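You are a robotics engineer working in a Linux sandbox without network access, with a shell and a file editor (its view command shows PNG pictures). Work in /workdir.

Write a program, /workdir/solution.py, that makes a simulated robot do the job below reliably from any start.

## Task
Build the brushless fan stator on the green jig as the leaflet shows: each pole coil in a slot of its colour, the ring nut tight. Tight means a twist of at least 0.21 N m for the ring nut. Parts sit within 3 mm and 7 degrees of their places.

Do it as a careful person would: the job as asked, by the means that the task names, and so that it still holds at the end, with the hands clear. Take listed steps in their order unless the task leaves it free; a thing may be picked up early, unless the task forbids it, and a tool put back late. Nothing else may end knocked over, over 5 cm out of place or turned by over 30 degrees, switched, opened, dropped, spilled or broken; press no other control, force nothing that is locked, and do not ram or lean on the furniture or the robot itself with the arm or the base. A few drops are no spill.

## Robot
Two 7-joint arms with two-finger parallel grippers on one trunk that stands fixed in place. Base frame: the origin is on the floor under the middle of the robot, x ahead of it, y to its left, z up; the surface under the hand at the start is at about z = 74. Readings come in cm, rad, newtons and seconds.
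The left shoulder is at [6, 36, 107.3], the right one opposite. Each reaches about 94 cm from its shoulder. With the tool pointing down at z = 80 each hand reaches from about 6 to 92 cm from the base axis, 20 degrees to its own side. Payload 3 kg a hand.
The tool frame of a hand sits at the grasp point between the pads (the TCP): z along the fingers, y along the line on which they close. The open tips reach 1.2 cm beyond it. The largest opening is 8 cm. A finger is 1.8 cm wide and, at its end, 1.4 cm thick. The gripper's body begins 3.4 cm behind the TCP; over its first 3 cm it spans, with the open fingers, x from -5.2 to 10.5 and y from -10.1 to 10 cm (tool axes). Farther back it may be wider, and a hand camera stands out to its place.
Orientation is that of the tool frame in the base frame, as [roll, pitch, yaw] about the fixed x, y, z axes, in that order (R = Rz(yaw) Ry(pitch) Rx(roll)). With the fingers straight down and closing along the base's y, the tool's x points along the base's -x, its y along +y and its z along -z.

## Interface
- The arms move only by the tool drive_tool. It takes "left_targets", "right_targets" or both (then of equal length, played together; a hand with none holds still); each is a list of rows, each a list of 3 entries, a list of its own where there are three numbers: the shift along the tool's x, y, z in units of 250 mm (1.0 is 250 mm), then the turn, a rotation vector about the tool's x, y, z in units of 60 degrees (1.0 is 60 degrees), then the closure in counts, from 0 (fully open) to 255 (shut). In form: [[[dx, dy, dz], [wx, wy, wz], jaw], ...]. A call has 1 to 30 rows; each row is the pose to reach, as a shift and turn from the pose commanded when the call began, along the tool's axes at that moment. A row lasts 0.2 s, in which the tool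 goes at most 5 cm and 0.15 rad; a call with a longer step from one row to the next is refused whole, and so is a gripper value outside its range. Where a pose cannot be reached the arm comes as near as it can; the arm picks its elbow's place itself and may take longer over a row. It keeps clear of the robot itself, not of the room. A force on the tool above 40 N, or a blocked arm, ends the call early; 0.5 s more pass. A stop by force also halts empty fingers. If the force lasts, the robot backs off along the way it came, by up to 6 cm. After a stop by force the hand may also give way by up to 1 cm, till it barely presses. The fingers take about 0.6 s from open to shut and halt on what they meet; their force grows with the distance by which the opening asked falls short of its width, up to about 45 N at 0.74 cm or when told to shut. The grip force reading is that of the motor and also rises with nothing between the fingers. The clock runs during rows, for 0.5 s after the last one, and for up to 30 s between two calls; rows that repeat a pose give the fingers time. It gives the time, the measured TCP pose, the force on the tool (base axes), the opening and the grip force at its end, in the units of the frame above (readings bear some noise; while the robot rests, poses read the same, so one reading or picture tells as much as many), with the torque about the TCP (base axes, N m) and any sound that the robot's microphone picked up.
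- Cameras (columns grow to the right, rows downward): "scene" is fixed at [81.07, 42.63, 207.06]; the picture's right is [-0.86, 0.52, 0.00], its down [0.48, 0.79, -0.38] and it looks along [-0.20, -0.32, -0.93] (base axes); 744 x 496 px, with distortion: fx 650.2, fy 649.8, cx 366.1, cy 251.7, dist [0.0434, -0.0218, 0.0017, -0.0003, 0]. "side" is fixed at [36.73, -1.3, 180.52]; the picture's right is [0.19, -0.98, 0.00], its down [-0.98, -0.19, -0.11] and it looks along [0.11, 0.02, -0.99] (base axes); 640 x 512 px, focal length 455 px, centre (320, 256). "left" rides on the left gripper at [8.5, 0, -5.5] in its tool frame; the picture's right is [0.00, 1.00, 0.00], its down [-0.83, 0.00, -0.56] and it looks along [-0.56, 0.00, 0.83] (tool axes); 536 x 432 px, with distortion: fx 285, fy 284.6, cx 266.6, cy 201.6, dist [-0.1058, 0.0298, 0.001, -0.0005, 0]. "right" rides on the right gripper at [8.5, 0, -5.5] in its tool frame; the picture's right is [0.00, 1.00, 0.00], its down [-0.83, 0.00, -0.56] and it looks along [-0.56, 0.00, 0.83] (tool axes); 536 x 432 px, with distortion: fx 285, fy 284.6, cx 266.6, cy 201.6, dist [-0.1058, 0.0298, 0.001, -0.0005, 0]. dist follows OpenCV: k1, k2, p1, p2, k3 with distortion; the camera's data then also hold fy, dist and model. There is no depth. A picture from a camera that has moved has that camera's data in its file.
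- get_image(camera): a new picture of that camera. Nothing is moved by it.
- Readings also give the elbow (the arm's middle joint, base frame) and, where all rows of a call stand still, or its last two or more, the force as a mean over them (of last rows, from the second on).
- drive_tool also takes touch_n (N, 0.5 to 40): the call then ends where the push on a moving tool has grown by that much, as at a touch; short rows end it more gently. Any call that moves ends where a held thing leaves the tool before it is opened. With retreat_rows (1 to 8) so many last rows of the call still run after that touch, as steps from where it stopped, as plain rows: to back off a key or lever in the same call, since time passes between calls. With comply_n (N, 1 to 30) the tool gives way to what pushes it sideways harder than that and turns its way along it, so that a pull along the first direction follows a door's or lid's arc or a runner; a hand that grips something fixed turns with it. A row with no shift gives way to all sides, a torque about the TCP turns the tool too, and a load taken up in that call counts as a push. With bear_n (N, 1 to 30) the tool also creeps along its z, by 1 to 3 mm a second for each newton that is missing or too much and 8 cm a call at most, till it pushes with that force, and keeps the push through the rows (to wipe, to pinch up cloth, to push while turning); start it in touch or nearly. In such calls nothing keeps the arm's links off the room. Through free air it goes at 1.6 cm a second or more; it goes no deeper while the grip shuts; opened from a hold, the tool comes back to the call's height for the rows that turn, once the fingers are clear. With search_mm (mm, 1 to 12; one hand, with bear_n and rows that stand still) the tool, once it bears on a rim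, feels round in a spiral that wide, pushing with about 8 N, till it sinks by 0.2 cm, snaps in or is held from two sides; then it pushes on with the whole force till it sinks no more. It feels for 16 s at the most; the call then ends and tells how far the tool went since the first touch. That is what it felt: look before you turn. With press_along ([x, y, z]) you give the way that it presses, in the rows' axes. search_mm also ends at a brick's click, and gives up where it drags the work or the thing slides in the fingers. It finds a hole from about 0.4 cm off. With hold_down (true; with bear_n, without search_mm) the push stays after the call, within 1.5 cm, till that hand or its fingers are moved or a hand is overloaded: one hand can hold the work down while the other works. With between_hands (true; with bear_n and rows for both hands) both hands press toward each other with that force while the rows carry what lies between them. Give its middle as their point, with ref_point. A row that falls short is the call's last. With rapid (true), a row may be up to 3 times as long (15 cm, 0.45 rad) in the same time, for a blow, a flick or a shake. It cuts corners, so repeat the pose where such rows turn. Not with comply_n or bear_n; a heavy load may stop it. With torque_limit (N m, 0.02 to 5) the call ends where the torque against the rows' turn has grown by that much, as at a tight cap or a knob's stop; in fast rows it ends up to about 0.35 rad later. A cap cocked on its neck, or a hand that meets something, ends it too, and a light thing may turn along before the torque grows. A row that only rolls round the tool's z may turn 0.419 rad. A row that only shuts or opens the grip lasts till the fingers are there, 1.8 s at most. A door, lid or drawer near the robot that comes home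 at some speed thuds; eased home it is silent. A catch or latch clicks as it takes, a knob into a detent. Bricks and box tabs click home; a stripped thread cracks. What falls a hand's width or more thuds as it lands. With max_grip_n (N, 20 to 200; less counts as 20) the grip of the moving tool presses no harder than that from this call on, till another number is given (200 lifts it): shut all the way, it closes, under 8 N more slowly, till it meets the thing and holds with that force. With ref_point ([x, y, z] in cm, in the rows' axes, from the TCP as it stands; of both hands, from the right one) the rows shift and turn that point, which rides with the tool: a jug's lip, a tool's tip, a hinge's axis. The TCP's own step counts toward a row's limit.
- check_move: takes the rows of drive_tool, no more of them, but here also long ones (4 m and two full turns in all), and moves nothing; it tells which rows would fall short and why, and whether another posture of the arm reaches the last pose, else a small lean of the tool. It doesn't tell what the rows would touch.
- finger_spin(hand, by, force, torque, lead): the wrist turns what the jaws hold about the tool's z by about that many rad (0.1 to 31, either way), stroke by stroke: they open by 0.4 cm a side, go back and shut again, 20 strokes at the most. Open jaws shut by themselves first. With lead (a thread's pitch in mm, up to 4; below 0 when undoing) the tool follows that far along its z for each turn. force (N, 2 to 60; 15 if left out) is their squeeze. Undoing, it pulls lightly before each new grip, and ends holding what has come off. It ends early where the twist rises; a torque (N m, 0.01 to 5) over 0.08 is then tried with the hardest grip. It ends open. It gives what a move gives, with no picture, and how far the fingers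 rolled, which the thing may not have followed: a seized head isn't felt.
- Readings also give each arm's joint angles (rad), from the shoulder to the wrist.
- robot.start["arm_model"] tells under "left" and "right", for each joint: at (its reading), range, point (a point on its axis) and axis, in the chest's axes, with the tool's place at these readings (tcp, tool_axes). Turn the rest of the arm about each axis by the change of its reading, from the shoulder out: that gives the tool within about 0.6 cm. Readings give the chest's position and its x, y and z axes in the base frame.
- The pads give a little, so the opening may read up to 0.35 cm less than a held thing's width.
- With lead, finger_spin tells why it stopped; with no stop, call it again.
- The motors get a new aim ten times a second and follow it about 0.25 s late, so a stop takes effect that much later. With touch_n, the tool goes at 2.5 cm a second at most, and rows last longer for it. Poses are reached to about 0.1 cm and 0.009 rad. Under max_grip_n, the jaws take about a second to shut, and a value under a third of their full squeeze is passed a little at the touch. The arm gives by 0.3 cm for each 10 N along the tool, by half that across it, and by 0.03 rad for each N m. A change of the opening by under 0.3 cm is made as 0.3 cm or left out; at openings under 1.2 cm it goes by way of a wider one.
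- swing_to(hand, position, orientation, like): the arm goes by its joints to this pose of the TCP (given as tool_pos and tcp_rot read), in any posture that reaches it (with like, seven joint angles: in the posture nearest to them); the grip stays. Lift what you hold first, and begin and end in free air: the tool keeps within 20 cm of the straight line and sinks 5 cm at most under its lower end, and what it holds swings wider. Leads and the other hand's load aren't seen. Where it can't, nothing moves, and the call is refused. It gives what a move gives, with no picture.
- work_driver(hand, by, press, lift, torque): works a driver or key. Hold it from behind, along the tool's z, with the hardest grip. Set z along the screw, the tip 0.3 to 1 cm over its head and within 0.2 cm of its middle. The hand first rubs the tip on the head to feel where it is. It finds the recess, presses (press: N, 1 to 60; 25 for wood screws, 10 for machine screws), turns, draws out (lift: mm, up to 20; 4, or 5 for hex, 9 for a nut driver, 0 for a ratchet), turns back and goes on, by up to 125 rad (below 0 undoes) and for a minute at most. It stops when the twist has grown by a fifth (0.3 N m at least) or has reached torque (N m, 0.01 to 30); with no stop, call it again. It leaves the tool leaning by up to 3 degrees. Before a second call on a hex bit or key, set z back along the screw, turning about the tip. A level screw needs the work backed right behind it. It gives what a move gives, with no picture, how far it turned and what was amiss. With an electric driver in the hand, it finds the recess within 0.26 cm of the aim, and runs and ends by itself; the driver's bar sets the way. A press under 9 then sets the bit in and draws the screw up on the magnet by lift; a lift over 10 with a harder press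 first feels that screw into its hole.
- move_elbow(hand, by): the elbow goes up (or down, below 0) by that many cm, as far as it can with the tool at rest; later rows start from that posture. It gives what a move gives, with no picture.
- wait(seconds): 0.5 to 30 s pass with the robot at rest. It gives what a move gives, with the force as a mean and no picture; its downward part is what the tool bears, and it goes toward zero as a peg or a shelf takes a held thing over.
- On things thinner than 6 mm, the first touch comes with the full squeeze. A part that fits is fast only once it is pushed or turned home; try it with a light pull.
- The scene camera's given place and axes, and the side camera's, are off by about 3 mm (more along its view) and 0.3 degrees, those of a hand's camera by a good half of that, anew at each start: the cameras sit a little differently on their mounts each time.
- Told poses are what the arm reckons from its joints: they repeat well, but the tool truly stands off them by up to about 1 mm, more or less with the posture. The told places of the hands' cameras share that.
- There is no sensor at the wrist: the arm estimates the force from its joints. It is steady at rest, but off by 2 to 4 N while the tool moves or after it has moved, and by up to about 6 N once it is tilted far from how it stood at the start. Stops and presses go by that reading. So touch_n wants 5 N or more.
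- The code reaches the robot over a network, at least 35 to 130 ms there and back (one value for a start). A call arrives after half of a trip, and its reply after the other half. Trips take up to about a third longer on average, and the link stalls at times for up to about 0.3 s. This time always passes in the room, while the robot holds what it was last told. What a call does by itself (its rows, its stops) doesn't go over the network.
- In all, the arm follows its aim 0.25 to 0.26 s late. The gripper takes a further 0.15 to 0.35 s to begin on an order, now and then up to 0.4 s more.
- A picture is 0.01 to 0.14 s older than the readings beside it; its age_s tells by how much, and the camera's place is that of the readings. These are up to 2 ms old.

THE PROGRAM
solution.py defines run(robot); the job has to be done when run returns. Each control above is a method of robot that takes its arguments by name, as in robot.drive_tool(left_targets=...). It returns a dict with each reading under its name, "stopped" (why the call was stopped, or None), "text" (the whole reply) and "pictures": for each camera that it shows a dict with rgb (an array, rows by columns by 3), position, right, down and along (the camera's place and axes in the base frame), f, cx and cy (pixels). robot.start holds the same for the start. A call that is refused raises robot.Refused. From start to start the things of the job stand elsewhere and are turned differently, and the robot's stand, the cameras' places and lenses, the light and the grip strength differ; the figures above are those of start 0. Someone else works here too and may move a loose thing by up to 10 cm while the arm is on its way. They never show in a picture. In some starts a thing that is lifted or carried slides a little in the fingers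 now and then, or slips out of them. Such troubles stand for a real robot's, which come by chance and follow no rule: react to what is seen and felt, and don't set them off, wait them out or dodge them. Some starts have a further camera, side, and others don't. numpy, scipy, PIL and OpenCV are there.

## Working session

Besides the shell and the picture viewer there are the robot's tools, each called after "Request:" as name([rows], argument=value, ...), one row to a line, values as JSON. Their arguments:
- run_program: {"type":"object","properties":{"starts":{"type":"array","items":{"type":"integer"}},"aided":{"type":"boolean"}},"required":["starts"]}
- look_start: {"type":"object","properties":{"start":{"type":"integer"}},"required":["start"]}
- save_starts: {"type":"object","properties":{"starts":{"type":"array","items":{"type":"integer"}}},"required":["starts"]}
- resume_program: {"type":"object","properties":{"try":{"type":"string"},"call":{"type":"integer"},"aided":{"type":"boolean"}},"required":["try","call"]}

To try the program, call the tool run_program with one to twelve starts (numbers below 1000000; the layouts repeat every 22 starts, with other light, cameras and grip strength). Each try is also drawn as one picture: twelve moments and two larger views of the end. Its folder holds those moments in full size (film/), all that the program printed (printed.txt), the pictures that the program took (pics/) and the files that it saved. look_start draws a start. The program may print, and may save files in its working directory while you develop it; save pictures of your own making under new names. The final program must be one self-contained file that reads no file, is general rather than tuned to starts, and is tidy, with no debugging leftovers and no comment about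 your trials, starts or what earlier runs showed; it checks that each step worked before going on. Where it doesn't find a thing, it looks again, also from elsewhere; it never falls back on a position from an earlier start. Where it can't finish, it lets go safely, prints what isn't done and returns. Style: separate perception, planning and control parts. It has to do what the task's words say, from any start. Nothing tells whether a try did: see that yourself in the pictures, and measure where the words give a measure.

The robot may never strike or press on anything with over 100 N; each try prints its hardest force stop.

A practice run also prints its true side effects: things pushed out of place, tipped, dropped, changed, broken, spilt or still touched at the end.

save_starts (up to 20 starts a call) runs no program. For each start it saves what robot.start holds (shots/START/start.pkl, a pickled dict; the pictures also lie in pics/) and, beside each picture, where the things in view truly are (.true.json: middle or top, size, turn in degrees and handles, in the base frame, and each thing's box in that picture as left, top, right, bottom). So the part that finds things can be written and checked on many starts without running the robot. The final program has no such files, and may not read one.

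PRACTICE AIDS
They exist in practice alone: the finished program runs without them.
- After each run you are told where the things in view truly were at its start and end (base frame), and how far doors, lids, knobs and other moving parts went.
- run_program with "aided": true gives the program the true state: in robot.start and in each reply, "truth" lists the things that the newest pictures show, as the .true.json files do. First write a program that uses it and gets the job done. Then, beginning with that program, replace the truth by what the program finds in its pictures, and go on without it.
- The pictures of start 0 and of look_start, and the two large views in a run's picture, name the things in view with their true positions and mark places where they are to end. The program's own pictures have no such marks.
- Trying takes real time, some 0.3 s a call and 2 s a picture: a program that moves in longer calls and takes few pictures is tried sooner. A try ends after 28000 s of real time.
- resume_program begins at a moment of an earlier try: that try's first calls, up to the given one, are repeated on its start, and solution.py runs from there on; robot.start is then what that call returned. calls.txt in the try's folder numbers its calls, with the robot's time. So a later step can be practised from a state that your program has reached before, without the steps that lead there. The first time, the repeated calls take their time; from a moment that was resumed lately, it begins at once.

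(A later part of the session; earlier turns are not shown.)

Request:
run_program(starts=[33,34,35,36,37,38], aided=true)

```text
start 33: the program ran to its end; ended at 3379 s after 1257 calls; force stops 1, the hardest at 40 N; side effects: none; picture: runs/026_start33/film.png
truly, at the start (base frame, cm): red pole coil middle [43.3, -6.2, 75.5], turned 55.0 degrees; yellow pole coil middle [71.1, 1.0, 75.5], turned 150.0 degrees; blue pole coil middle [61.1, -11.8, 75.5], turned -129.0 degrees; red pole coil middle [78.2, 11.3, 75.5], turned -44.0 degrees; yellow pole coil middle [65.3, 15.1, 75.5], turned -150.0 degrees; blue pole coil middle [79.3, -8.5, 75.5], turned -170.0 degrees; clamp disc middle [69.0, -37.7, 74.7], turned 167.0 degrees; nylon spacer middle [77.5, -33.2, 74.6], turned -10.0 degrees; driver board middle [58.5, -27.3, 74.7], turned 75.0 degrees; ring nut middle [70.3, -26.8, 74.7], turned -104.0 degrees; spares box lid flap middle [49.7, 16.9, 74.1], turned to 0.0 degrees (shut 90.0, open 0.0); spares box lid middle [49.7, 26.5, 74.1], turned to 0.0 degrees (shut 90.0, open 0.0); spares box left lid wing middle [60.2, 26.2, 74.1], turned to 0.0 degrees (shut 90.0, open 0.0); stator hub middle [70.7, -17.0, 80.0], turned -90.0 degrees; spares box right lid wing middle [39.2, 26.2, 74.1], turned to 0.0 degrees (shut 90.0, open 0.0); spares box back wall middle [49.7, 36.6, 74.1], turned to -0.0 degrees (shut 90.0, open 0.0)
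truly, at the end (base frame, cm): red pole coil middle [70.7, -12.9, 78.9], turned 90.0 degrees; yellow pole coil middle [74.2, -19.0, 78.9], turned -30.0 degrees; blue pole coil middle [74.2, -14.9, 78.9], turned 30.0 degrees; red pole coil middle [70.7, -21.0, 78.9], turned -91.0 degrees; yellow pole coil middle [67.2, -14.9, 78.9], turned 150.0 degrees; blue pole coil middle [67.2, -19.0, 78.9], turned -150.0 degrees; clamp disc middle [66.1, -28.7, 74.7], turned -168.0 degrees; nylon spacer middle [70.7, -16.9, 80.2], turned -12.0 degrees; driver board middle [58.5, -27.3, 74.7], turned 75.0 degrees; ring nut middle [70.3, -26.8, 74.7], turned -104.0 degrees; leaflet middle [81.6, 49.0, 87.3], turned -90.0 degrees; top cover middle [66.9, -62.5, 76.0], turned -90.0 degrees; spares box left side middle [61.2, 47.3, 74.2], turned to 0.0 degrees (shut 90.0, open 0.0); spares box left front ear middle [61.2, 58.0, 74.2], turned to 0.0 degrees (shut 90.0, open 0.0); rotor ring middle [81.7, -54.5, 74.8], turned -90.0 degrees; spares box left back ear middle [61.2, 36.7, 74.2], turned to 0.0 degrees (shut 90.0, open 0.0)
truly, parts that move: spares box lid flap turns from 90 (shut) to 0 (open) degrees: 0 at the start, 0 to 0.1 on the way, 0.1 at the end; spares box lid turns from 90 (shut) to 0 (open) degrees: 0 at the start, 0 to 0 on the way, 0 at the end; spares box left lid wing turns from 90 (shut) to 0 (open) degrees: 0 at the start, 0 to 0 on the way, 0 at the end; spares box right lid wing turns from 90 (shut) to 0 (open) degrees: 0 at the start, 0 to 0 on the way, 0 at the end; spares box back wall turns from 90 (shut) to 0 (open) degrees: -0 at the start, -0 to -0 on the way, -0 at the end; spares box right back ear turns from 90 (shut) to 0 (open) degrees: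 0 at the start, 0 to 0 on the way, -0 at the end; spares box left back ear turns from 90 (shut) to 0 (open) degrees: 0 at the start, 0 to 0 on the way, 0 at the end; spares box left side turns from 90 (shut) to 0 (open) degrees: 0 at the start, 0 to 0 on the way, 0 at the end
Setback with the red coil: dropped on purpose
Setback with the red coil: stopped in row 15 (left hand): the held thing left the tool; the commanded pose is now the measured one
Setback with the red coil: the fingers didn't get hold of it
Setback with the yellow coil: dropped on purpose
Setback with the yellow coil: dropped on purpose
Setback with the blue coil: dropped on purpose
Setback with the blue coil: the fingers didn't get hold of it
Setback with the blue coil: the fingers didn't get hold of it
Setback with the blue coil: the fingers didn't get hold of it
Setback with the blue coil: the fingers didn't get hold of it
Setback with the blue coil: the fingers didn't get hold of it
Setback with the blue coil: the fingers didn't get hold of it
Setback with the blue coil: stopped in row 22 (left hand): the held thing left the tool; the commanded pose is now the measured one
Setback with the blue coil: dropped on purpose
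Setback with the blue coil: the fingers didn't get hold of it
Setback with the clamp disc: dropped on purpose
Setback with the clamp disc: stopped in row 4 (right hand): the held thing left the tool; the commanded pose is now the measured one
Setback with the nylon spacer: dropped on purpose
Setback with the nylon spacer: it isn't on its seat
Setback with the nylon spacer: the fingers didn't get hold of it
Setback with the nylon spacer: it isn't on its seat
Setback with the nylon spacer: it isn't on its seat
Setback with the nylon spacer: it isn't on its seat
Stopped: the nylon spacer couldn't be fitted. Not done: fit the nylon spacer, fit the driver board, fit the ring nut, tighten the ring nut.

start 34: the program ran to its end; ended at 864 s after 400 calls; force stops 0; side effects: none; picture: runs/026_start34/film.png
truly, at the start (base frame, cm): red pole coil middle [77.3, -4.5, 75.5], turned 57.0 degrees; yellow pole coil middle [59.2, -26.5, 75.5], turned 1.0 degrees; blue pole coil middle [68.5, 18.4, 75.5], turned -117.0 degrees; red pole coil middle [66.6, -28.2, 75.5], turned -175.0 degrees; yellow pole coil middle [39.2, -4.3, 75.5], turned -169.0 degrees; blue pole coil middle [48.2, 3.6, 75.5], turned 15.0 degrees; clamp disc middle [50.2, -10.5, 74.7], turned 132.0 degrees; nylon spacer middle [56.7, -19.2, 74.6], turned 30.0 degrees; driver board middle [75.9, -23.6, 74.7], turned 168.0 degrees; ring nut middle [78.1, -14.1, 74.7], turned 80.0 degrees; stator hub middle [65.7, -12.0, 80.0], turned -90.0 degrees; top cover middle [61.9, -57.5, 76.0], turned -90.0 degrees; rotor ring middle [76.7, -49.5, 74.8], turned -90.0 degrees; spares box left lid wing middle [55.2, 31.2, 74.1], turned to 0.0 degrees (shut 90.0, open 0.0); spares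 box left back ear middle [56.2, 41.6, 74.1], turned to 0.0 degrees (shut 90.0, open 0.0); spares box lid flap middle [44.7, 21.9, 74.1], turned to 0.0 degrees (shut 90.0, open 0.0)
truly, at the end (base frame, cm): red pole coil middle [65.7, -16.1, 78.9], turned -90.0 degrees; yellow pole coil middle [69.2, -14.1, 78.9], turned -33.0 degrees; blue pole coil middle [61.2, -14.7, 79.5], turned -147.0 degrees; red pole coil middle [65.6, -7.9, 78.9], turned 92.0 degrees; yellow pole coil middle [62.1, -10.0, 78.9], turned 150.0 degrees; blue pole coil middle [69.2, -9.9, 78.9], turned 30.0 degrees; clamp disc middle [65.6, -12.0, 80.3], turned -104.0 degrees; nylon spacer middle [65.7, -12.0, 81.6], turned 87.0 degrees; driver board middle [65.7, -12.0, 82.9], turned -149.0 degrees; ring nut middle [65.7, -12.0, 85.4], turned -126.0 degrees; leaflet middle [76.6, 54.0, 87.3], turned -90.0 degrees; top cover middle [61.9, -57.5, 76.0], turned -90.0 degrees; rotor ring middle [76.7, -49.5, 74.8], turned -90.0 degrees; wound fan stator middle [76.7, -65.5, 82.5], turned -90.0 degrees; spares box left side middle [56.3, 52.2, 74.1], turned to 0.0 degrees (shut 90.0, open 0.0); spares box left back ear middle [56.2, 41.6, 74.1], turned to 0.0 degrees (shut 90.0, open 0.0)
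truly, parts that move: spares box left lid wing turns from 90 (shut) to 0 (open) degrees: 0 at the start, 0 to 0 on the way, 0 at the end; spares box left back ear turns from 90 (shut) to 0 (open) degrees: 0 at the start, 0 to 0 on the way, 0 at the end; spares box lid flap turns from 90 (shut) to 0 (open) degrees: 0 at the start, 0 to 0 on the way, 0 at the end; spares box lid turns from 90 (shut) to 0 (open) degrees: 0 at the start, 0 to 0 on the way, 0 at the end; spares box right lid wing turns from 90 (shut) to 0 (open) degrees: 0 at the start, 0 to 0 on the way, 0 at the end; spares box left side turns from 90 (shut) to 0 (open) degrees: 0 at the start, 0 to 0 on the way, 0 at the end; spares box left front ear turns from 90 (shut) to 0 (open) degrees: -0 at the start, -0 to -0 on the way, -0 at the end
Setback with the red coil: dropped on purpose
Setback with the red coil: the fingers didn't get hold of it
Setback with the yellow coil: dropped on purpose
Setback with the blue coil: dropped on purpose
Setback with the blue coil: dropped on purpose
Setback with the clamp disc: dropped on purpose
Setback with the nylon spacer: dropped on purpose
Setback with the ring nut: dropped on purpose
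The stator is built and its ring nut is tight.

start 35: the program ran to its end; ended at 1065 s after 427 calls; force stops 0; side effects: none; picture: runs/026_start35/film.png
truly, at the start (base frame, cm): red pole coil middle [68.4, -2.1, 75.5], turned -53.0 degrees; yellow pole coil middle [47.2, 5.2, 75.5], turned 26.0 degrees; blue pole coil middle [70.2, -28.3, 75.5], turned -59.0 degrees; red pole coil middle [45.5, -8.2, 75.5], turned -101.0 degrees; yellow pole coil middle [52.7, -16.4, 75.5], turned 124.0 degrees; blue pole coil middle [42.5, -23.1, 75.5], turned 22.0 degrees; clamp disc middle [61.3, -32.3, 74.7], turned -12.0 degrees; nylon spacer middle [55.4, -51.9, 74.6], turned -108.0 degrees; driver board middle [76.4, -40.6, 74.7], turned 139.0 degrees; ring nut middle [79.0, -24.4, 74.7], turned -173.0 degrees; spares box lid flap middle [44.7, 16.9, 74.1], turned to 0.0 degrees (shut 90.0, open 0.0); spares box right lid wing middle [34.2, 26.2, 74.1], turned to 0.0 degrees (shut 90.0, open 0.0)
truly, at the end (base frame, cm): red pole coil middle [65.7, -12.9, 78.9], turned 88.0 degrees; yellow pole coil middle [69.1, -19.1, 78.9], turned -31.0 degrees; blue pole coil middle [62.2, -19.1, 78.9], turned -149.0 degrees; red pole coil middle [65.5, -21.1, 78.9], turned -95.0 degrees; yellow pole coil middle [62.1, -15.1, 78.9], turned 155.0 degrees; blue pole coil middle [69.4, -14.9, 78.9], turned 30.0 degrees; clamp disc middle [65.7, -17.0, 80.3], turned -14.0 degrees; nylon spacer middle [65.7, -17.0, 81.6], turned -83.0 degrees; driver board middle [65.7, -17.1, 82.9], turned 152.0 degrees; ring nut middle [65.7, -17.0, 85.4], turned -174.0 degrees; leaflet middle [76.6, 49.0, 87.3], turned -90.0 degrees; top cover middle [61.9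, -62.5, 76.0], turned -90.0 degrees; rotor ring middle [76.7, -54.5, 74.8], turned -90.0 degrees; spares box left side middle [56.3, 47.2, 74.1], turned to -0.0 degrees (shut 90.0, open 0.0); wound fan stator middle [76.7, -70.5, 82.5], turned -90.0 degrees; spares box left back ear middle [56.2, 36.7, 74.1], turned to -0.0 degrees (shut 90.0, open 0.0)
truly, parts that move: spares box lid flap turns from 90 (shut) to 0 (open) degrees: 0 at the start, 0 to 0.5 on the way, 0.5 at the end; spares box right lid wing turns from 90 (shut) to 0 (open) degrees: 0 at the start, 0 to 0 on the way, -0 at the end; spares box lid turns from 90 (shut) to 0 (open) degrees: 0 at the start, 0 to 0 on the way, -0 at the end; spares box left lid wing turns from 90 (shut) to 0 (open) degrees: 0 at the start, 0 to 0 on the way, 0 at the end; spares box left back ear turns from 90 (shut) to 0 (open) degrees: 0 at the start, 0 to 0 on the way, -0 at the end; spares box left side turns from 90 (shut) to 0 (open) degrees: 0 at the start, 0 to 0 on the way, -0 at the end; spares box left front ear turns from 90 (shut) to 0 (open) degrees: -0 at the start, -0 to -0 on the way, 0 at the end; spares box back wall turns from 90 (shut) to 0 (open) degrees: -0 at the start, -0 to -0 on the way, 0 at the end
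Setback with the red coil: dropped on purpose
Setback with the red coil: the fingers didn't get hold of it
Setback with the yellow coil: dropped on purpose
Setback with the yellow coil: the fingers didn't get hold of it
Setback with the yellow coil: dropped on purpose
Setback with the blue coil: dropped on purpose
Setback with the blue coil: dropped on purpose
Setback with the driver board: dropped on purpose
Setback with the ring nut: dropped on purpose
The stator is built and its ring nut is tight.

start 36: the program ran to its end; ended at 1592 s after 716 calls; force stops 0; side effects: none; picture: runs/026_start36/film.png
truly, at the start (base frame, cm): red pole coil middle [59.9, -20.8, 75.5], turned 18.0 degrees; yellow pole coil middle [61.6, 22.2, 75.5], turned 36.0 degrees; blue pole coil middle [69.0, -21.5, 75.5], turned 139.0 degrees; red pole coil middle [47.0, 18.3, 75.5], turned 170.0 degrees; yellow pole coil middle [66.2, 13.8, 75.5], turned 140.0 degrees; blue pole coil middle [60.8, 4.6, 75.5], turned 29.0 degrees; clamp disc middle [70.1, 5.6, 74.7], turned -7.0 degrees; nylon spacer middle [49.8, -24.4, 74.6], turned 124.0 degrees; driver board middle [46.4, -12.9, 74.7], turned -169.0 degrees; ring nut middle [56.3, -13.4, 74.7], turned 108.0 degrees; stator hub middle [65.7, -7.0, 80.0], turned -90.0 degrees; top cover middle [61.9, -52.5, 76.0], turned -90.0 degrees; spares box left lid wing middle [55.3, 36.2, 74.1], turned to 0.0 degrees (shut 90.0, open 0.0); rotor ring middle [76.7, -44.5, 74.8], turned -90.0 degrees; spares box lid flap middle [44.7, 26.9, 74.1], turned to 0.0 degrees (shut 90.0, open 0.0); spares box lid middle [44.7, 36.5, 74.1], turned to 0.0 degrees (shut 90.0, open 0.0)
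truly, at the end (base frame, cm): red pole coil middle [65.8, -11.2, 78.9], turned -88.0 degrees; yellow pole coil middle [69.2, -9.0, 78.9], turned -31.0 degrees; blue pole coil middle [62.2, -9.1, 78.9], turned -149.0 degrees; red pole coil middle [65.6, -2.9, 78.9], turned 95.0 degrees; yellow pole coil middle [62.2, -5.0, 78.9], turned 149.0 degrees; blue pole coil middle [69.2, -4.9, 78.9], turned 30.0 degrees; clamp disc middle [65.7, -7.0, 80.3], turned -5.0 degrees; nylon spacer middle [65.7, -7.0, 81.6], turned 125.0 degrees; driver board middle [65.7, -7.0, 82.9], turned 152.0 degrees; ring nut middle [65.7, -7.0, 85.4], turned -40.0 degrees; leaflet middle [76.6, 59.0, 87.3], turned -90.0 degrees; top cover middle [61.9, -52.5, 76.0], turned -90.0 degrees; wound fan stator middle [76.7, -60.5, 82.5], turned -90.0 degrees; spares box left side middle [56.3, 57.2, 74.1], turned to 0.0 degrees (shut 90.0, open 0.0); rotor ring middle [76.7, -44.5, 74.8], turned -90.0 degrees; spares box left back ear middle [56.3, 46.6, 74.1], turned to 0.0 degrees (shut 90.0, open 0.0)
truly, parts that move: spares box left lid wing turns from 90 (shut) to 0 (open) degrees: 0 at the start, 0 to 0 on the way, 0 at the end; spares box lid flap turns from 90 (shut) to 0 (open) degrees: 0 at the start, 0 to 0 on the way, 0 at the end; spares box lid turns from 90 (shut) to 0 (open) degrees: 0 at the start, 0 to 0 on the way, 0 at the end; spares box left back ear turns from 90 (shut) to 0 (open) degrees: 0 at the start, 0 to 0 on the way, 0 at the end; spares box left side turns from 90 (shut) to 0 (open) degrees: 0 at the start, 0 to 0 on the way, 0 at the end; spares box right lid wing turns from 90 (shut) to 0 (open) degrees: 0 at the start, 0 to 0 on the way, 0 at the end; spares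 box back wall turns from 90 (shut) to 0 (open) degrees: -0 at the start, -0 to -0 on the way, -0 at the end; spares box left front ear turns from 90 (shut) to 0 (open) degrees: -0 at the start, -0 to -0 on the way, -0 at the end
Setback with the red coil: the fingers didn't get hold of it
Setback with the red coil: dropped on purpose
Setback with the yellow coil: dropped on purpose
Setback with the yellow coil: the fingers didn't get hold of it
Setback with the blue coil: dropped on purpose
Setback with the blue coil: dropped on purpose
Setback with the driver board: dropped on purpose
Setback with the ring nut: dropped on purpose
The stator is built and its ring nut is tight.

start 37: the program ran to its end; ended at 926 s after 371 calls; force stops 0; side effects: none; picture: runs/026_start37/film.png
truly, at the start (base frame, cm): red pole coil middle [43.4, 3.0, 75.5], turned -43.0 degrees; yellow pole coil middle [69.4, 9.6, 75.5], turned -62.0 degrees; blue pole coil middle [68.6, 26.7, 75.5], turned -123.0 degrees; red pole coil middle [46.2, 12.7, 75.5], turned -15.0 degrees; yellow pole coil middle [59.6, 7.2, 75.5], turned 111.0 degrees; blue pole coil middle [51.0, 2.9, 75.5], turned 101.0 degrees; clamp disc middle [44.6, -6.7, 74.7], turned 39.0 degrees; nylon spacer middle [47.1, -21.4, 74.6], turned 147.0 degrees; driver board middle [72.2, -17.9, 74.7], turned -23.0 degrees; ring nut middle [52.7, -26.4, 74.7], turned -27.0 degrees; spares box left lid wing middle [55.3, 41.2, 74.1], turned to 0.0 degrees (shut 90.0, open 0.0); spares box lid flap middle [44.7, 31.9, 74.1], turned to 0.0 degrees (shut 90.0, open 0.0); top cover middle [61.9, -47.5, 76.0], turned -90.0 degrees; stator hub middle [65.7, -2.0, 80.0], turned -90.0 degrees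; rotor ring middle [76.7, -39.5, 74.8], turned -90.0 degrees; spares box lid middle [44.7, 41.5, 74.1], turned to 0.0 degrees (shut 90.0, open 0.0)
truly, at the end (base frame, cm): red pole coil middle [65.6, -6.1, 78.9], turned -93.0 degrees; yellow pole coil middle [69.2, -4.1, 78.9], turned -30.0 degrees; blue pole coil middle [62.1, -4.1, 78.9], turned -150.0 degrees; red pole coil middle [65.8, 2.1, 78.9], turned 89.0 degrees; yellow pole coil middle [62.2, 0.0, 78.9], turned 151.0 degrees; blue pole coil middle [69.3, 0.1, 78.9], turned 30.0 degrees; clamp disc middle [65.8, -2.0, 80.3], turned 40.0 degrees; nylon spacer middle [65.7, -2.0, 81.6], turned 121.0 degrees; driver board middle [65.7, -2.0, 82.9], turned -28.0 degrees; ring nut middle [65.7, -2.0, 85.4], turned 3.0 degrees; leaflet middle [76.6, 64.0, 87.3], turned -90.0 degrees; wound fan stator middle [76.7, -55.5, 82.5], turned -90.0 degrees; top cover middle [61.9, -47.5, 76.0], turned -90.0 degrees; wooden stator ring middle [76.7, -55.5, 75.0], turned -90.0 degrees; spares box left back ear middle [56.3, 51.6, 74.1], turned to 0.0 degrees (shut 90.0, open 0.0); bottom cover middle [64.1, -68.0, 77.1], turned -90.0 degrees
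truly, parts that move: spares box left lid wing turns from 90 (shut) to 0 (open) degrees: 0 at the start, 0 to 0 on the way, 0 at the end; spares box lid flap turns from 90 (shut) to 0 (open) degrees: 0 at the start, 0 to 0 on the way, 0 at the end; spares box lid turns from 90 (shut) to 0 (open) degrees: 0 at the start, 0 to 0 on the way, 0 at the end; spares box left back ear turns from 90 (shut) to 0 (open) degrees: 0 at the start, 0 to 0 on the way, 0 at the end; spares box left side turns from 90 (shut) to 0 (open) degrees: 0 at the start, 0 to 0 on the way, 0 at the end; spares box right lid wing turns from 90 (shut) to 0 (open) degrees: 0 at the start, 0 to 0 on the way, 0 at the end; spares box back wall turns from 90 (shut) to 0 (open) degrees: -0 at the start, -0 to -0 on the way, -0 at the end
Setback with the red coil: dropped on purpose
Setback with the red coil: the fingers didn't get hold of it
Setback with the red coil: it has slipped out
Setback with the red coil: the fingers didn't get hold of it
Setback with the yellow coil: dropped on purpose
Setback with the yellow coil: dropped on purpose
Setback with the blue coil: dropped on purpose
Setback with the blue coil: dropped on purpose
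Setback with the clamp disc: dropped on purpose
Setback with the nylon spacer: dropped on purpose
The stator is built and its ring nut is tight.

start 38: the program ran to its end; ended at 1353 s after 484 calls; force stops 0; side effects: pole blue on the floor; picture: runs/026_start38/film.png
truly, at the start (base frame, cm): red pole coil middle [77.7, -25.8, 75.5], turned 91.0 degrees; yellow pole coil middle [47.7, -19.7, 75.5], turned 32.0 degrees; blue pole coil middle [60.5, -7.7, 75.5], turned 4.0 degrees; red pole coil middle [70.1, 4.3, 75.5], turned 161.0 degrees; yellow pole coil middle [51.2, 9.5, 75.5], turned 150.0 degrees; blue pole coil middle [51.2, -4.8, 75.5], turned 177.0 degrees; clamp disc middle [50.9, -41.2, 74.7], turned -107.0 degrees; nylon spacer middle [66.3, -27.6, 74.6], turned -75.0 degrees; driver board middle [74.5, -38.2, 74.7], turned 164.0 degrees; ring nut middle [71.2, -6.3, 74.7], turned -142.0 degrees; top cover middle [61.9, -62.5, 76.0], turned -90.0 degrees; stator hub middle [65.7, -17.0, 80.0], turned -90.0 degrees; spares box lid flap middle [44.7, 16.9, 74.1], turned to 0.0 degrees (shut 90.0, open 0.0); rotor ring middle [76.7, -54.5, 74.8], turned -90.0 degrees; spares box left lid wing middle [55.2, 26.2, 74.1], turned to 0.0 degrees (shut 90.0, open 0.0); spares box lid middle [44.7, 26.5, 74.1], turned to 0.0 degrees (shut 90.0, open 0.0)
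truly, at the end (base frame, cm): red pole coil middle [65.9, -12.9, 78.9], turned 85.0 degrees; yellow pole coil middle [69.2, -19.1, 78.9], turned -30.0 degrees; blue pole coil middle [62.3, -19.1, 78.9], turned -150.0 degrees; red pole coil middle [65.8, -21.0, 78.9], turned -90.0 degrees; yellow pole coil middle [62.2, -15.0, 78.9], turned 150.0 degrees; blue pole coil middle [35.6, 75.4, 1.6], turned 106.0 degrees; clamp disc middle [50.9, -41.2, 74.7], turned -107.0 degrees; nylon spacer middle [66.3, -27.6, 74.6], turned -75.0 degrees; driver board middle [74.5, -38.2, 74.7], turned 164.0 degrees; ring nut middle [71.2, -6.3, 74.7], turned -142.0 degrees; leaflet middle [76.6, 49.0, 87.3], turned -90.0 degrees; top cover middle [61.9, -62.5, 76.0], turned -90.0 degrees; rotor ring middle [76.7, -54.5, 74.8], turned -90.0 degrees; spares box left side middle [56.3, 47.2, 74.1], turned to 0.0 degrees (shut 90.0, open 0.0); spares box left front ear middle [56.3, 57.9, 74.1], turned to -0.0 degrees (shut 90.0, open 0.0); wound fan stator middle [76.7, -70.5, 82.5], turned -90.0 degrees
truly, parts that move: spares box lid flap turns from 90 (shut) to 0 (open) degrees: 0 at the start, 0 to 0 on the way, 0 at the end; spares box left lid wing turns from 90 (shut) to 0 (open) degrees: 0 at the start, 0 to 0 on the way, 0 at the end; spares box lid turns from 90 (shut) to 0 (open) degrees: 0 at the start, 0 to 0 on the way, 0 at the end; spares box right lid wing turns from 90 (shut) to 0 (open) degrees: 0 at the start, 0 to 0 on the way, 0 at the end; spares box left back ear turns from 90 (shut) to 0 (open) degrees: 0 at the start, 0 to 0 on the way, 0 at the end; spares box left side turns from 90 (shut) to 0 (open) degrees: 0 at the start, 0 to 0 on the way, 0 at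 the end; spares box left front ear turns from 90 (shut) to 0 (open) degrees: -0 at the start, -0 to -0 on the way, -0 at the end; spares box back wall turns from 90 (shut) to 0 (open) degrees: -0 at the start, -0 to -0 on the way, -0 at the end
Setback with the red coil: dropped on purpose
Setback with the blue coil: dropped on purpose
Setback with the blue coil: the fingers didn't get hold of it
Stopped: no blue coil was found that the hand can take. Not done: fit the blue coil, fit the clamp disc, fit the nylon spacer, fit the driver board, fit the ring nut, tighten the ring nut.
```

```bash
cd /workdir/my && python3 rep2.py 026 | cut -c1-700
```

```text
== 026_start33 3379 c1257 END

 c32 DROP red coil z87.23 r 4.4... [74.6,7.3,75.5 - w4.3 180>100].. [58.9,4.3,76.0 - w2.7 90>18].
 c70 SLIP[[58.08, 3.48, 81.02], 2.25, 0.1]. [78.1,11.2,75.4 - w4.0 0>0]. [56.0,-2.0,75.4 1F w2.7 0>0]. ok !c125 the fingers didn't get hold of 
 c170 DROP yellow coil z87.23 r 4.2. [70.9,1.1,75.4 1F w2.7 0>0]. ok
 c216 DROP yellow coil z83.98 r 4.3. [64.7,-6.3,75.4 -F w2.7 0>0]. ok
 c265 DROP blue coil z92.67 r 4.9... [79.3,-8.4,75.4 -F w2.7 0>0]. ok !c303 the fingers didn't get hold of  !c319 the fingers didn't get hold of  !c332 the fingers didn't get hold of  !c345 the fingers didn't get hold of  !c357 the fingers didn't get hold of  !c368 the fingers didn't get hold of 
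 c381 SLIP[[56.02, 7.14, 81.0], 3.66, 0.1]. [60.3,14.2,75.5 - w3.3 90>26].. [64.3,10.0,75.4 -F w2.7 0>0].
 c408 DROP blue coil z87.50 r 12.4... J81-.......... J94-........ [56.1,19.7,76.0 - w4.0 137>49]... J108-.......... J121:0.42........ [67.5,-18.6,79.7 1 w4.2 44>33] !c539 the fingers didn't get hold of ... J135-.......... J148-........ [56.7,19.6,76.0 - w4.2 137>92]... J162-.......... J175-........ [57.4,20.2,75.5 1 w4.3 90>10]. [58.0,12.0,75.4 -F w2.7 0>0]. ok
 c698 DROP clamp disc z90.22 r 1.6. [66.0,-28.3,74.7 2F w2.5 0>0].
 c713 SLIP[[66.07, -28.29, 84.46], 1.89, 0.2]. ok
 c726 DROP nylon spacer z88.51 r 4.4. [87.6,-28.2,74.6 - w2.6 0>4]. [78.0,-34.0,74.6 2F w2.4 0>0]. !c766 it isn't on its seat... [70.2,-26.5,75.3 - w2.6 46>30]. [78.2,-17.3,75.2 - w2.6 88>24]. [65.1,-24.8,75.0 1 w2.8 148>105]. [68.7,-7.7,75.2 - w2.6 89>29]. [63.1,-14.9,75.2 - w2.6 85>21]... J214:0.50.......... J227-........ [68.7,-57.3,75.2 - w2.5 90>58]... J241:0.52.......... J254:0.48........ [70.8,-17.0,81.0 1 w2.6 52>4] !c920 the fingers didn't get hold of ... J268:0.55.......... J281-........ [90.6,-63.4,75.2 - w1.4 90>89]... J295:0.43.......... J308-........ [69.3,-57.8,75.2 - w2.6 90>50]... J322:0.51.......... J335:0.56 [70.5,-16.9,80.3 1 w2.6 1>1] [58.0,-8.0,74.6 -F w2.4 0>0]. !c1114
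   3372 c1255 PRINT Stopped: the nylon spacer couldn't be fitted. Not done: fit the nylon spacer, fit the driver board, fit the ring nut, tighten the rin
== 026_start34 864 c400 END

 c60 DROP red coil z87.52 r 3.1. [81.5,-7.3,75.4 1 w3.3 0>4]. !c75 the fingers didn't get hold of . [81.7,-7.7,75.4 1 w4.1 0>4]. [64.0,4.0,75.4 1F w2.7 0>0]. ok
 c133 DROP yellow coil z86.72 r 14.0. [52.7,-7.4,75.4 1 w4.0 0>4]. [40.0,-4.0,75.4 1F w2.7 0>0]. ok
 c178 DROP blue coil z87.52 r 4.3. ok
 c203 DROP blue coil z89.86 r 6.6... [52.8,-11.6,75.4 5 w4.0 0>0]. [54.0,0.0,75.4 -F w2.7 0>0]. ok
 c252 DROP clamp disc z89.23 r 16.8. [47.4,-7.0,74.6 4 w5.8 180>72].. [50.1,-5.3,74.7 1F w2.5 0>0]. ok
 c296 DROP nylon spacer z90.07 r 0.1. ok
 c337 DROP ring nut z90.66 r 4.2. [80.1,-16.6,74.7 3 w2.9 180>180].. [74.2,-26.0,74.7 - w2.9 180>100].. [74.5,-26.2,75.4 8 w2.9 90>42].. [73.8,-27.1,74.7 -F w2.9 0>0]. ok
== 026_start35 1066 c427 END

 c33 DROP red coil z87.64 r 8.4... [45.5,-8.2,75.4 - w4.0 0>0]. !c51 the fingers didn't get hold of . [50.7,-7.0,75.4 -F w2.7 0>0]. ok
 c110 DROP yellow coil z90.26 r 28.6... J32-........ [52.5,-16.0,75.4 1F w2.7 0>0]. ok J48:0.44 !c195 the fingers didn't get hold of  J62- J75-
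 c274 SLIP[[58.76, -8.46, 88.47], 2.2, 0.1]
 c274 DROP yellow coil z87.63 r 11.0. [56.6,-6.8,75.4 8F w2.7 0>0]. ok
 c305 DROP blue coil z85.35 r 4.3. ok
 c322 DROP blue coil z89.50 r 4.7. ok
 c386 DROP driver board z89.05 r 25.9. [76.2,-40.6,74.7 1F w2.2 0>0]. ok
 c418 DROP ring nut z90.29 r 0.2. ok
== 026_start36 1592 c716 END
 !c30 the fingers didn't get hold of 
 c61 DROP red coil z82.78 r 21.4. [52.4,-31.3,75.4 -F w2.7 0>0]. ok
 c96 DROP yellow coil z87.83 r 7.0. [61.5,22.2,75.4 3F w2.7 0>0]. ok !c141 the fingers didn't get hold of 
 c186 DROP blue coil z91.83 r 3.7... [75.6,15.5,75.4 - w4.0 179>92].. [65.7,17.9,75.5 - w4.3 90>10]. [66.0,18.0,75.4 -F w2.7 0>0]. ok
 c256 DROP blue coil z84.24 r 11.3. [61.7,3.6,75.4 4 w4.0 0>4]. [58.0,8.0,75.4 4F w2.7 0>0]. ok
 c341 DROP driver board z90.03 r 1.4. [78.9,0.0,74.7 2 w2.4 0>4].. [78.9,0.0,74.7 2 w2.4 0>4]... J72-.......... J85-... [78.8,0.0,74.7 2 w2.4 0>4]... J94-.......... J107-........ [79.0,0.1,74.7 2 w2.4 0>4]... J121-.......... J134-........ [78.9,0.1,74.7 2 w2.4 0>4]... J148-.......... J161-........ [79.0,0.1,74.7 2 w2.4 0>4]... J175-.......... J188-........ [78.8,0.0,74.7 2 w2.4 0>4]. [74.0,8.0,74.7 -F w2.2 0>0]. ok
 c683 DROP ring nut z86.35 r 7.2. [58.9,-12.1,74.7 9 w2.9 0>4]. [54.0,-18.0,74.7 -F w2.9 0>0]. ok
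== 026_start37 926 c371 END

 c33 DROP red coil z88.03 r 5.4. [43.4,3.0,75.4 -F w2.7 0>0]. ok !c65 the fingers didn't get hold of  !c97 it has slipped out !c109 the fingers didn't get hold of 
 c141 DROP yellow coil z88.77 r 4.3... [59.6,7.0,75.4 1F w2.7 0>0]. ok
 c211 DROP yellow coil z88.60 r 4.4. [79.8,-7.1,75.4 -F w2.7 0>0]. ok
 c243 DROP blue coil z85.30 r 4.4. ok
 c260 DROP blue coil z84.16 r 4.5. ok
 c277 DROP clamp disc z89.55 r 14.5. [51.1,-6.2,74.7 1F w2.5 0>0]. ok
 c306 DROP nylon spacer z85.18 r 25.4. [48.1,-20.4,74.6 -F w2.4 0>0]. ok
== 026_start38 1353 c484 END

 c31 DROP red coil z87.23 r 4.3. [66.1,-8.7,75.9 7 w2.8 99>27].. [66.0,-8.9,76.0 3 w2.7 92>25].. [77.7,-25.9,75.4 9 w4.0 0>0]. [56.0,-30.0,75.4 9F w2.7 0>0]. ok
 c155 DROP blue coil z91.35 r 6.3... J42-........ [60.0,-7.7,75.4 - w4.0 0>4]. [56.0,-4.0,75.4 -F w2.7 0>0]. ok J59- J72- J85- J98:0.47 !c338 the fingers didn't get hold of  J112- J125- J138- J151- J164-
   1348 c483 PRINT Stopped: no blue coil was found that the hand can take. Not done: fit the blue coil, fit the clamp disc, fit the nylon spacer, fit the
```

```bash
cd /workdir/runs; grep -A14 "DROP clamp disc" 026_start33/log.txt | cut -c1-230; echo; grep -A8 "c178 DROP" 026_start34/log.txt | cut -c1-230; echo; grep -A8 "c155 DROP" 026_start38/log.txt | cut -c1-230;  echo; sed -n '/c290/,/c381/p' 026_start33/log.txt | grep -v "feel False" | cut -c1-200 | head -24
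```

```text
2151 c698 DROP clamp disc (70.59 -18.22 90.22|19 -4 26) r 1.6
2156 c701 PRINT Setback with the clamp disc: dropped on purpose
2162 c705  revise pic189  ['(66.04 -28.39 74.70|-0 -0 2) q0.80 TRUE [66.0, -28.4, 74.7] y-167.0 t0'] cpu 0
2162 c706  DONE pic190 clamp disc q0.54 [-0.27 -0.13  0.3 ] 0deg TRUE [66.0, -28.4, 74.7] y-167.0 t0
2162 c706 CHOOSE clamp disc (66.04 -28.39 74.70|-0 -0 2) right final pick (66.04 -28.39 75.70|-180 -0 -148) w2.5 f0.0 goal (70.61 -16.94 80.30|0 0 -0) t0>0 cpu 0
2166 c709  revise pic191  ['(66.08 -28.31 74.70|0 -0 -0) q0.82 TRUE [66.0, -28.4, 74.7] y-167.0 t0'] cpu 1
2170 c711  feel False [-0.06 -0.03  0.03] z75.73
2171 c712  grasp gap 2.49 (-0.05 0.00 1.03|tip 0.0)
2173 c713 STOP stopped in row 4 (right hand): the held thing left the tool; the comma (66.05 -28.35 75.73|180 0 -148) [[66.07, -28.29, 84.46], 1.89, 0.2]
2173 c713 PRINT Setback with the clamp disc: stopped in row 4 (right hand): the held thing left the tool; the commanded pose is now the measured one
2177 c717  revise pic192  ['(66.15 -28.66 74.70|0 -0 -0) q0.74 TRUE [66.1, -28.7, 74.7] y-168.0 t0'] cpu 1
2177 c718  DONE pic193 clamp disc q0.61 [-0.26 -0.26  0.13] 1deg TRUE [66.1, -28.7, 74.7] y-168.0 t0
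2177 c718 CHOOSE nylon spacer (77.42 -33.20 74.60|-0 -0 0) right final pick (77.42 -33.20 75.60|-180 0 -150) w2.4 f0.0 goal (70.61 -16.94 81.60|0 0 -0) t0>0 cpu 0
2182 c721  revise pic194  ['(77.47 -33.15 74.60|0 -0 1) q0.68 TRUE [77.5, -33.2, 74.6] y-10.0 t0'] cpu 1
2186 c723  feel False [-0.05  0.06 -0.06] z75.54

439 c178 DROP blue coil (62.17 -14.02 87.52|-0 -0 -150) r 4.3
444 c181 PRINT Setback with the blue coil: dropped on purpose
450 c185  revise pic35  [] cpu 1
450 c186  DONE pic36 blue coil q0.40 [ 0.04 -0.3  -0.25] 5deg TRUE [61.8, -14.2, 79.4] y-151.0 t28
459 c189  feel False [-0.03  0.03  0.06] z82.06
462 c191  feel False [-0.02  0.    0.01] z82.01
465 c193  FELT blue coil True
465 c193 CHOOSE blue coil (48.05 3.54 75.49|-0 -0 15) right final pick (48.39 3.63 76.39|-180 0 -165) w2.7 f0.0 goal (69.17 -10.01 78.90|0 0 30) t0>0 cpu 0
477 c198  revise pic37  ['(48.14 3.58 75.49|-0 0 15) q0.80 TRUE [48.2, 3.6, 75.5] y15.0 t0'] cpu 3

495 c155 DROP blue coil (62.88 -11.74 91.35|-4 -2 81) r 6.3
499 c158 PRINT Setback with the blue coil: dropped on purpose
505 c162  revise pic36  ['(60.01 -7.77 75.49|-0 0 1) q0.72 TRUE [60.1, -7.7, 75.5] y1.0 t0'] cpu 4
505 c163  DONE pic37 blue coil q-0.23 [-0.28 -0.18 -0.11] 4deg TRUE [60.1, -7.7, 75.5] y1.0 t0
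510 c165  revise pic38  ['(59.99 -7.77 75.49|-0 0 1) q0.70 TRUE [60.1, -7.7, 75.5] y1.0 t0'] cpu 4
518 c167  revise pic39  ['(60.04 -7.67 75.49|-0 0 2) q0.71 TRUE [60.1, -7.7, 75.5] y1.0 t0'] cpu 3
537 c174  JIG pic42 [] TRUE [60.1, -7.7, 75.5] y1.0 t0 cpu 10
552 c176  revise pic43  ['(60.06 -7.70 75.49|0 -0 2) q0.70 TRUE [60.1, -7.7, 75.5] y1.0 t0'] cpu 3
558 c178  revise pic44  ['(60.00 -7.84 75.49|-0 0 1) q0.71 TRUE [60.1, -7.7, 75.5] y1.0 t0'] cpu 4

867 c290  feel True [-0.01  0.02  0.43] z79.81
873 c294  DONE pic56 blue coil q0.72 [-0.05  0.03 -0.26] 1deg TRUE [67.2, -19.0, 78.9] y-150.0 t0
873 c294 CHOOSE blue coil (54.21 11.24 75.54|-90 -22 -75) left stage pick (54.51 10.86 76.88|180 5 15) w3.4 f1.6 goal (54.00 6.00 76.01|-24 -9 -5) t90>26 cpu 2
890 c300  revise pic57  ['(54.06 11.10 75.56|-90 -22 -73) q0.70 TRUE [54.2, 11.1, 75.6] y-75.0 t90'] cpu 4
899 c303 PRINT Setback with the blue coil: the fingers didn't get hold of it
910 c308  revise pic58  ['(54.24 11.03 75.50|-90 -23 -73) q0.75 TRUE [54.2, 11.0, 75.6] y-72.0 t90'] cpu 3
910 c308 CHOOSE blue coil (54.24 11.03 75.50|-90 -23 -73) left stage pick (54.38 10.76 75.93|-174 0 57) w4.4 f0.8 goal (54.00 6.00 76.57|-54 14 38) t90>55 cpu 16
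934 c311  revise pic59  ['(54.12 11.03 75.51|-90 -22 -71) q0.73 TRUE [54.2, 11.0, 75.6] y-72.0 t90'] cpu 3
934 c311 CHOOSE blue coil (54.12 11.03 75.51|-90 -22 -71) right stage pick (54.53 10.76 76.84|180 10 19) w3.5 f1.2 goal (54.00 6.00 75.95|-20 -8 28) t90>22 cpu 2
954 c316  revise pic60  ['(54.20 11.10 75.54|-90 -22 -70) q0.70 TRUE [54.2, 11.0, 75.6] y-72.0 t90'] cpu 6
965 c319 PRINT Setback with the blue coil: the fingers didn't get hold of it
977 c325  revise pic61  ['(54.72 11.52 75.51|-90 -23 -83) q0.70 TRUE [54.7, 11.5, 75.6] y-83.0 t90'] cpu 3
977 c325 CHOOSE blue coil (54.72 11.52 75.51|-90 -23 -83) left stage pick (55.07 11.18 76.84|-180 -10 -173) w3.5 f1.1 goal (54.00 6.00 76.13|-39 -15 110) t90>42 cpu 1
992 c329  revise pic62  ['(54.67 11.54 75.51|-90 -22 -85) q0.74 TRUE [54.7, 11.5, 75.6] y-83.0 t90'] cpu 3
1001 c332 PRINT Setback with the blue coil: the fingers didn't get hold of it
1008 c337  revise pic63  ['(55.01 11.39 75.51|-90 -22 -99) q0.77 TRUE [55.0, 11.4, 75.6] y-98.0 t90'] cpu 6
1008 c337 CHOOSE blue coil (55.01 11.39 75.51|-90 -22 -99) right stage pick (55.24 10.97 76.84|180 10 -9) w3.5 f1.2 goal (56.00 6.00 75.95|-20 -8 30) t90>22 cpu 2
1029 c342  revise pic64  ['(55.00 11.48 75.56|-90 -21 -96) q0.71 TRUE [55.0, 11.4, 75.6] y-98.0 t90'] cpu 3
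1038 c345 PRINT Setback with the blue coil: the fingers didn't get hold of it
1048 c350  revise pic65  ['(55.37 11.85 75.53|-90 -22 -103) q0.68 TRUE [55.3, 11.8, 75.6] y-102.0 t90'] cpu 6
1048 c350 CHOOSE blue coil (55.37 11.85 75.53|-90 -22 -103) left stage pick (55.58 11.41 76.85|180 -10 168) w3.5 f0.6 goal (56.00 6.00 76.13|-40 -14 91) t90>42 cpu 2
1066 c354  revise pic66  ['(55.31 11.84 75.53|-90 -22 -103) q0.74 TRUE [55.3, 11.8, 75.6] y-102.0 t90'] cpu 3
1075 c357 PRINT Setback with the blue coil: the fingers didn't get hold of it
1081 c361  revise pic67  ['(55.50 11.84 75.52|-90 -22 -110) q0.79 TRUE [55.5, 11.8, 75.6] y-109.0 t90'] cpu 3
```

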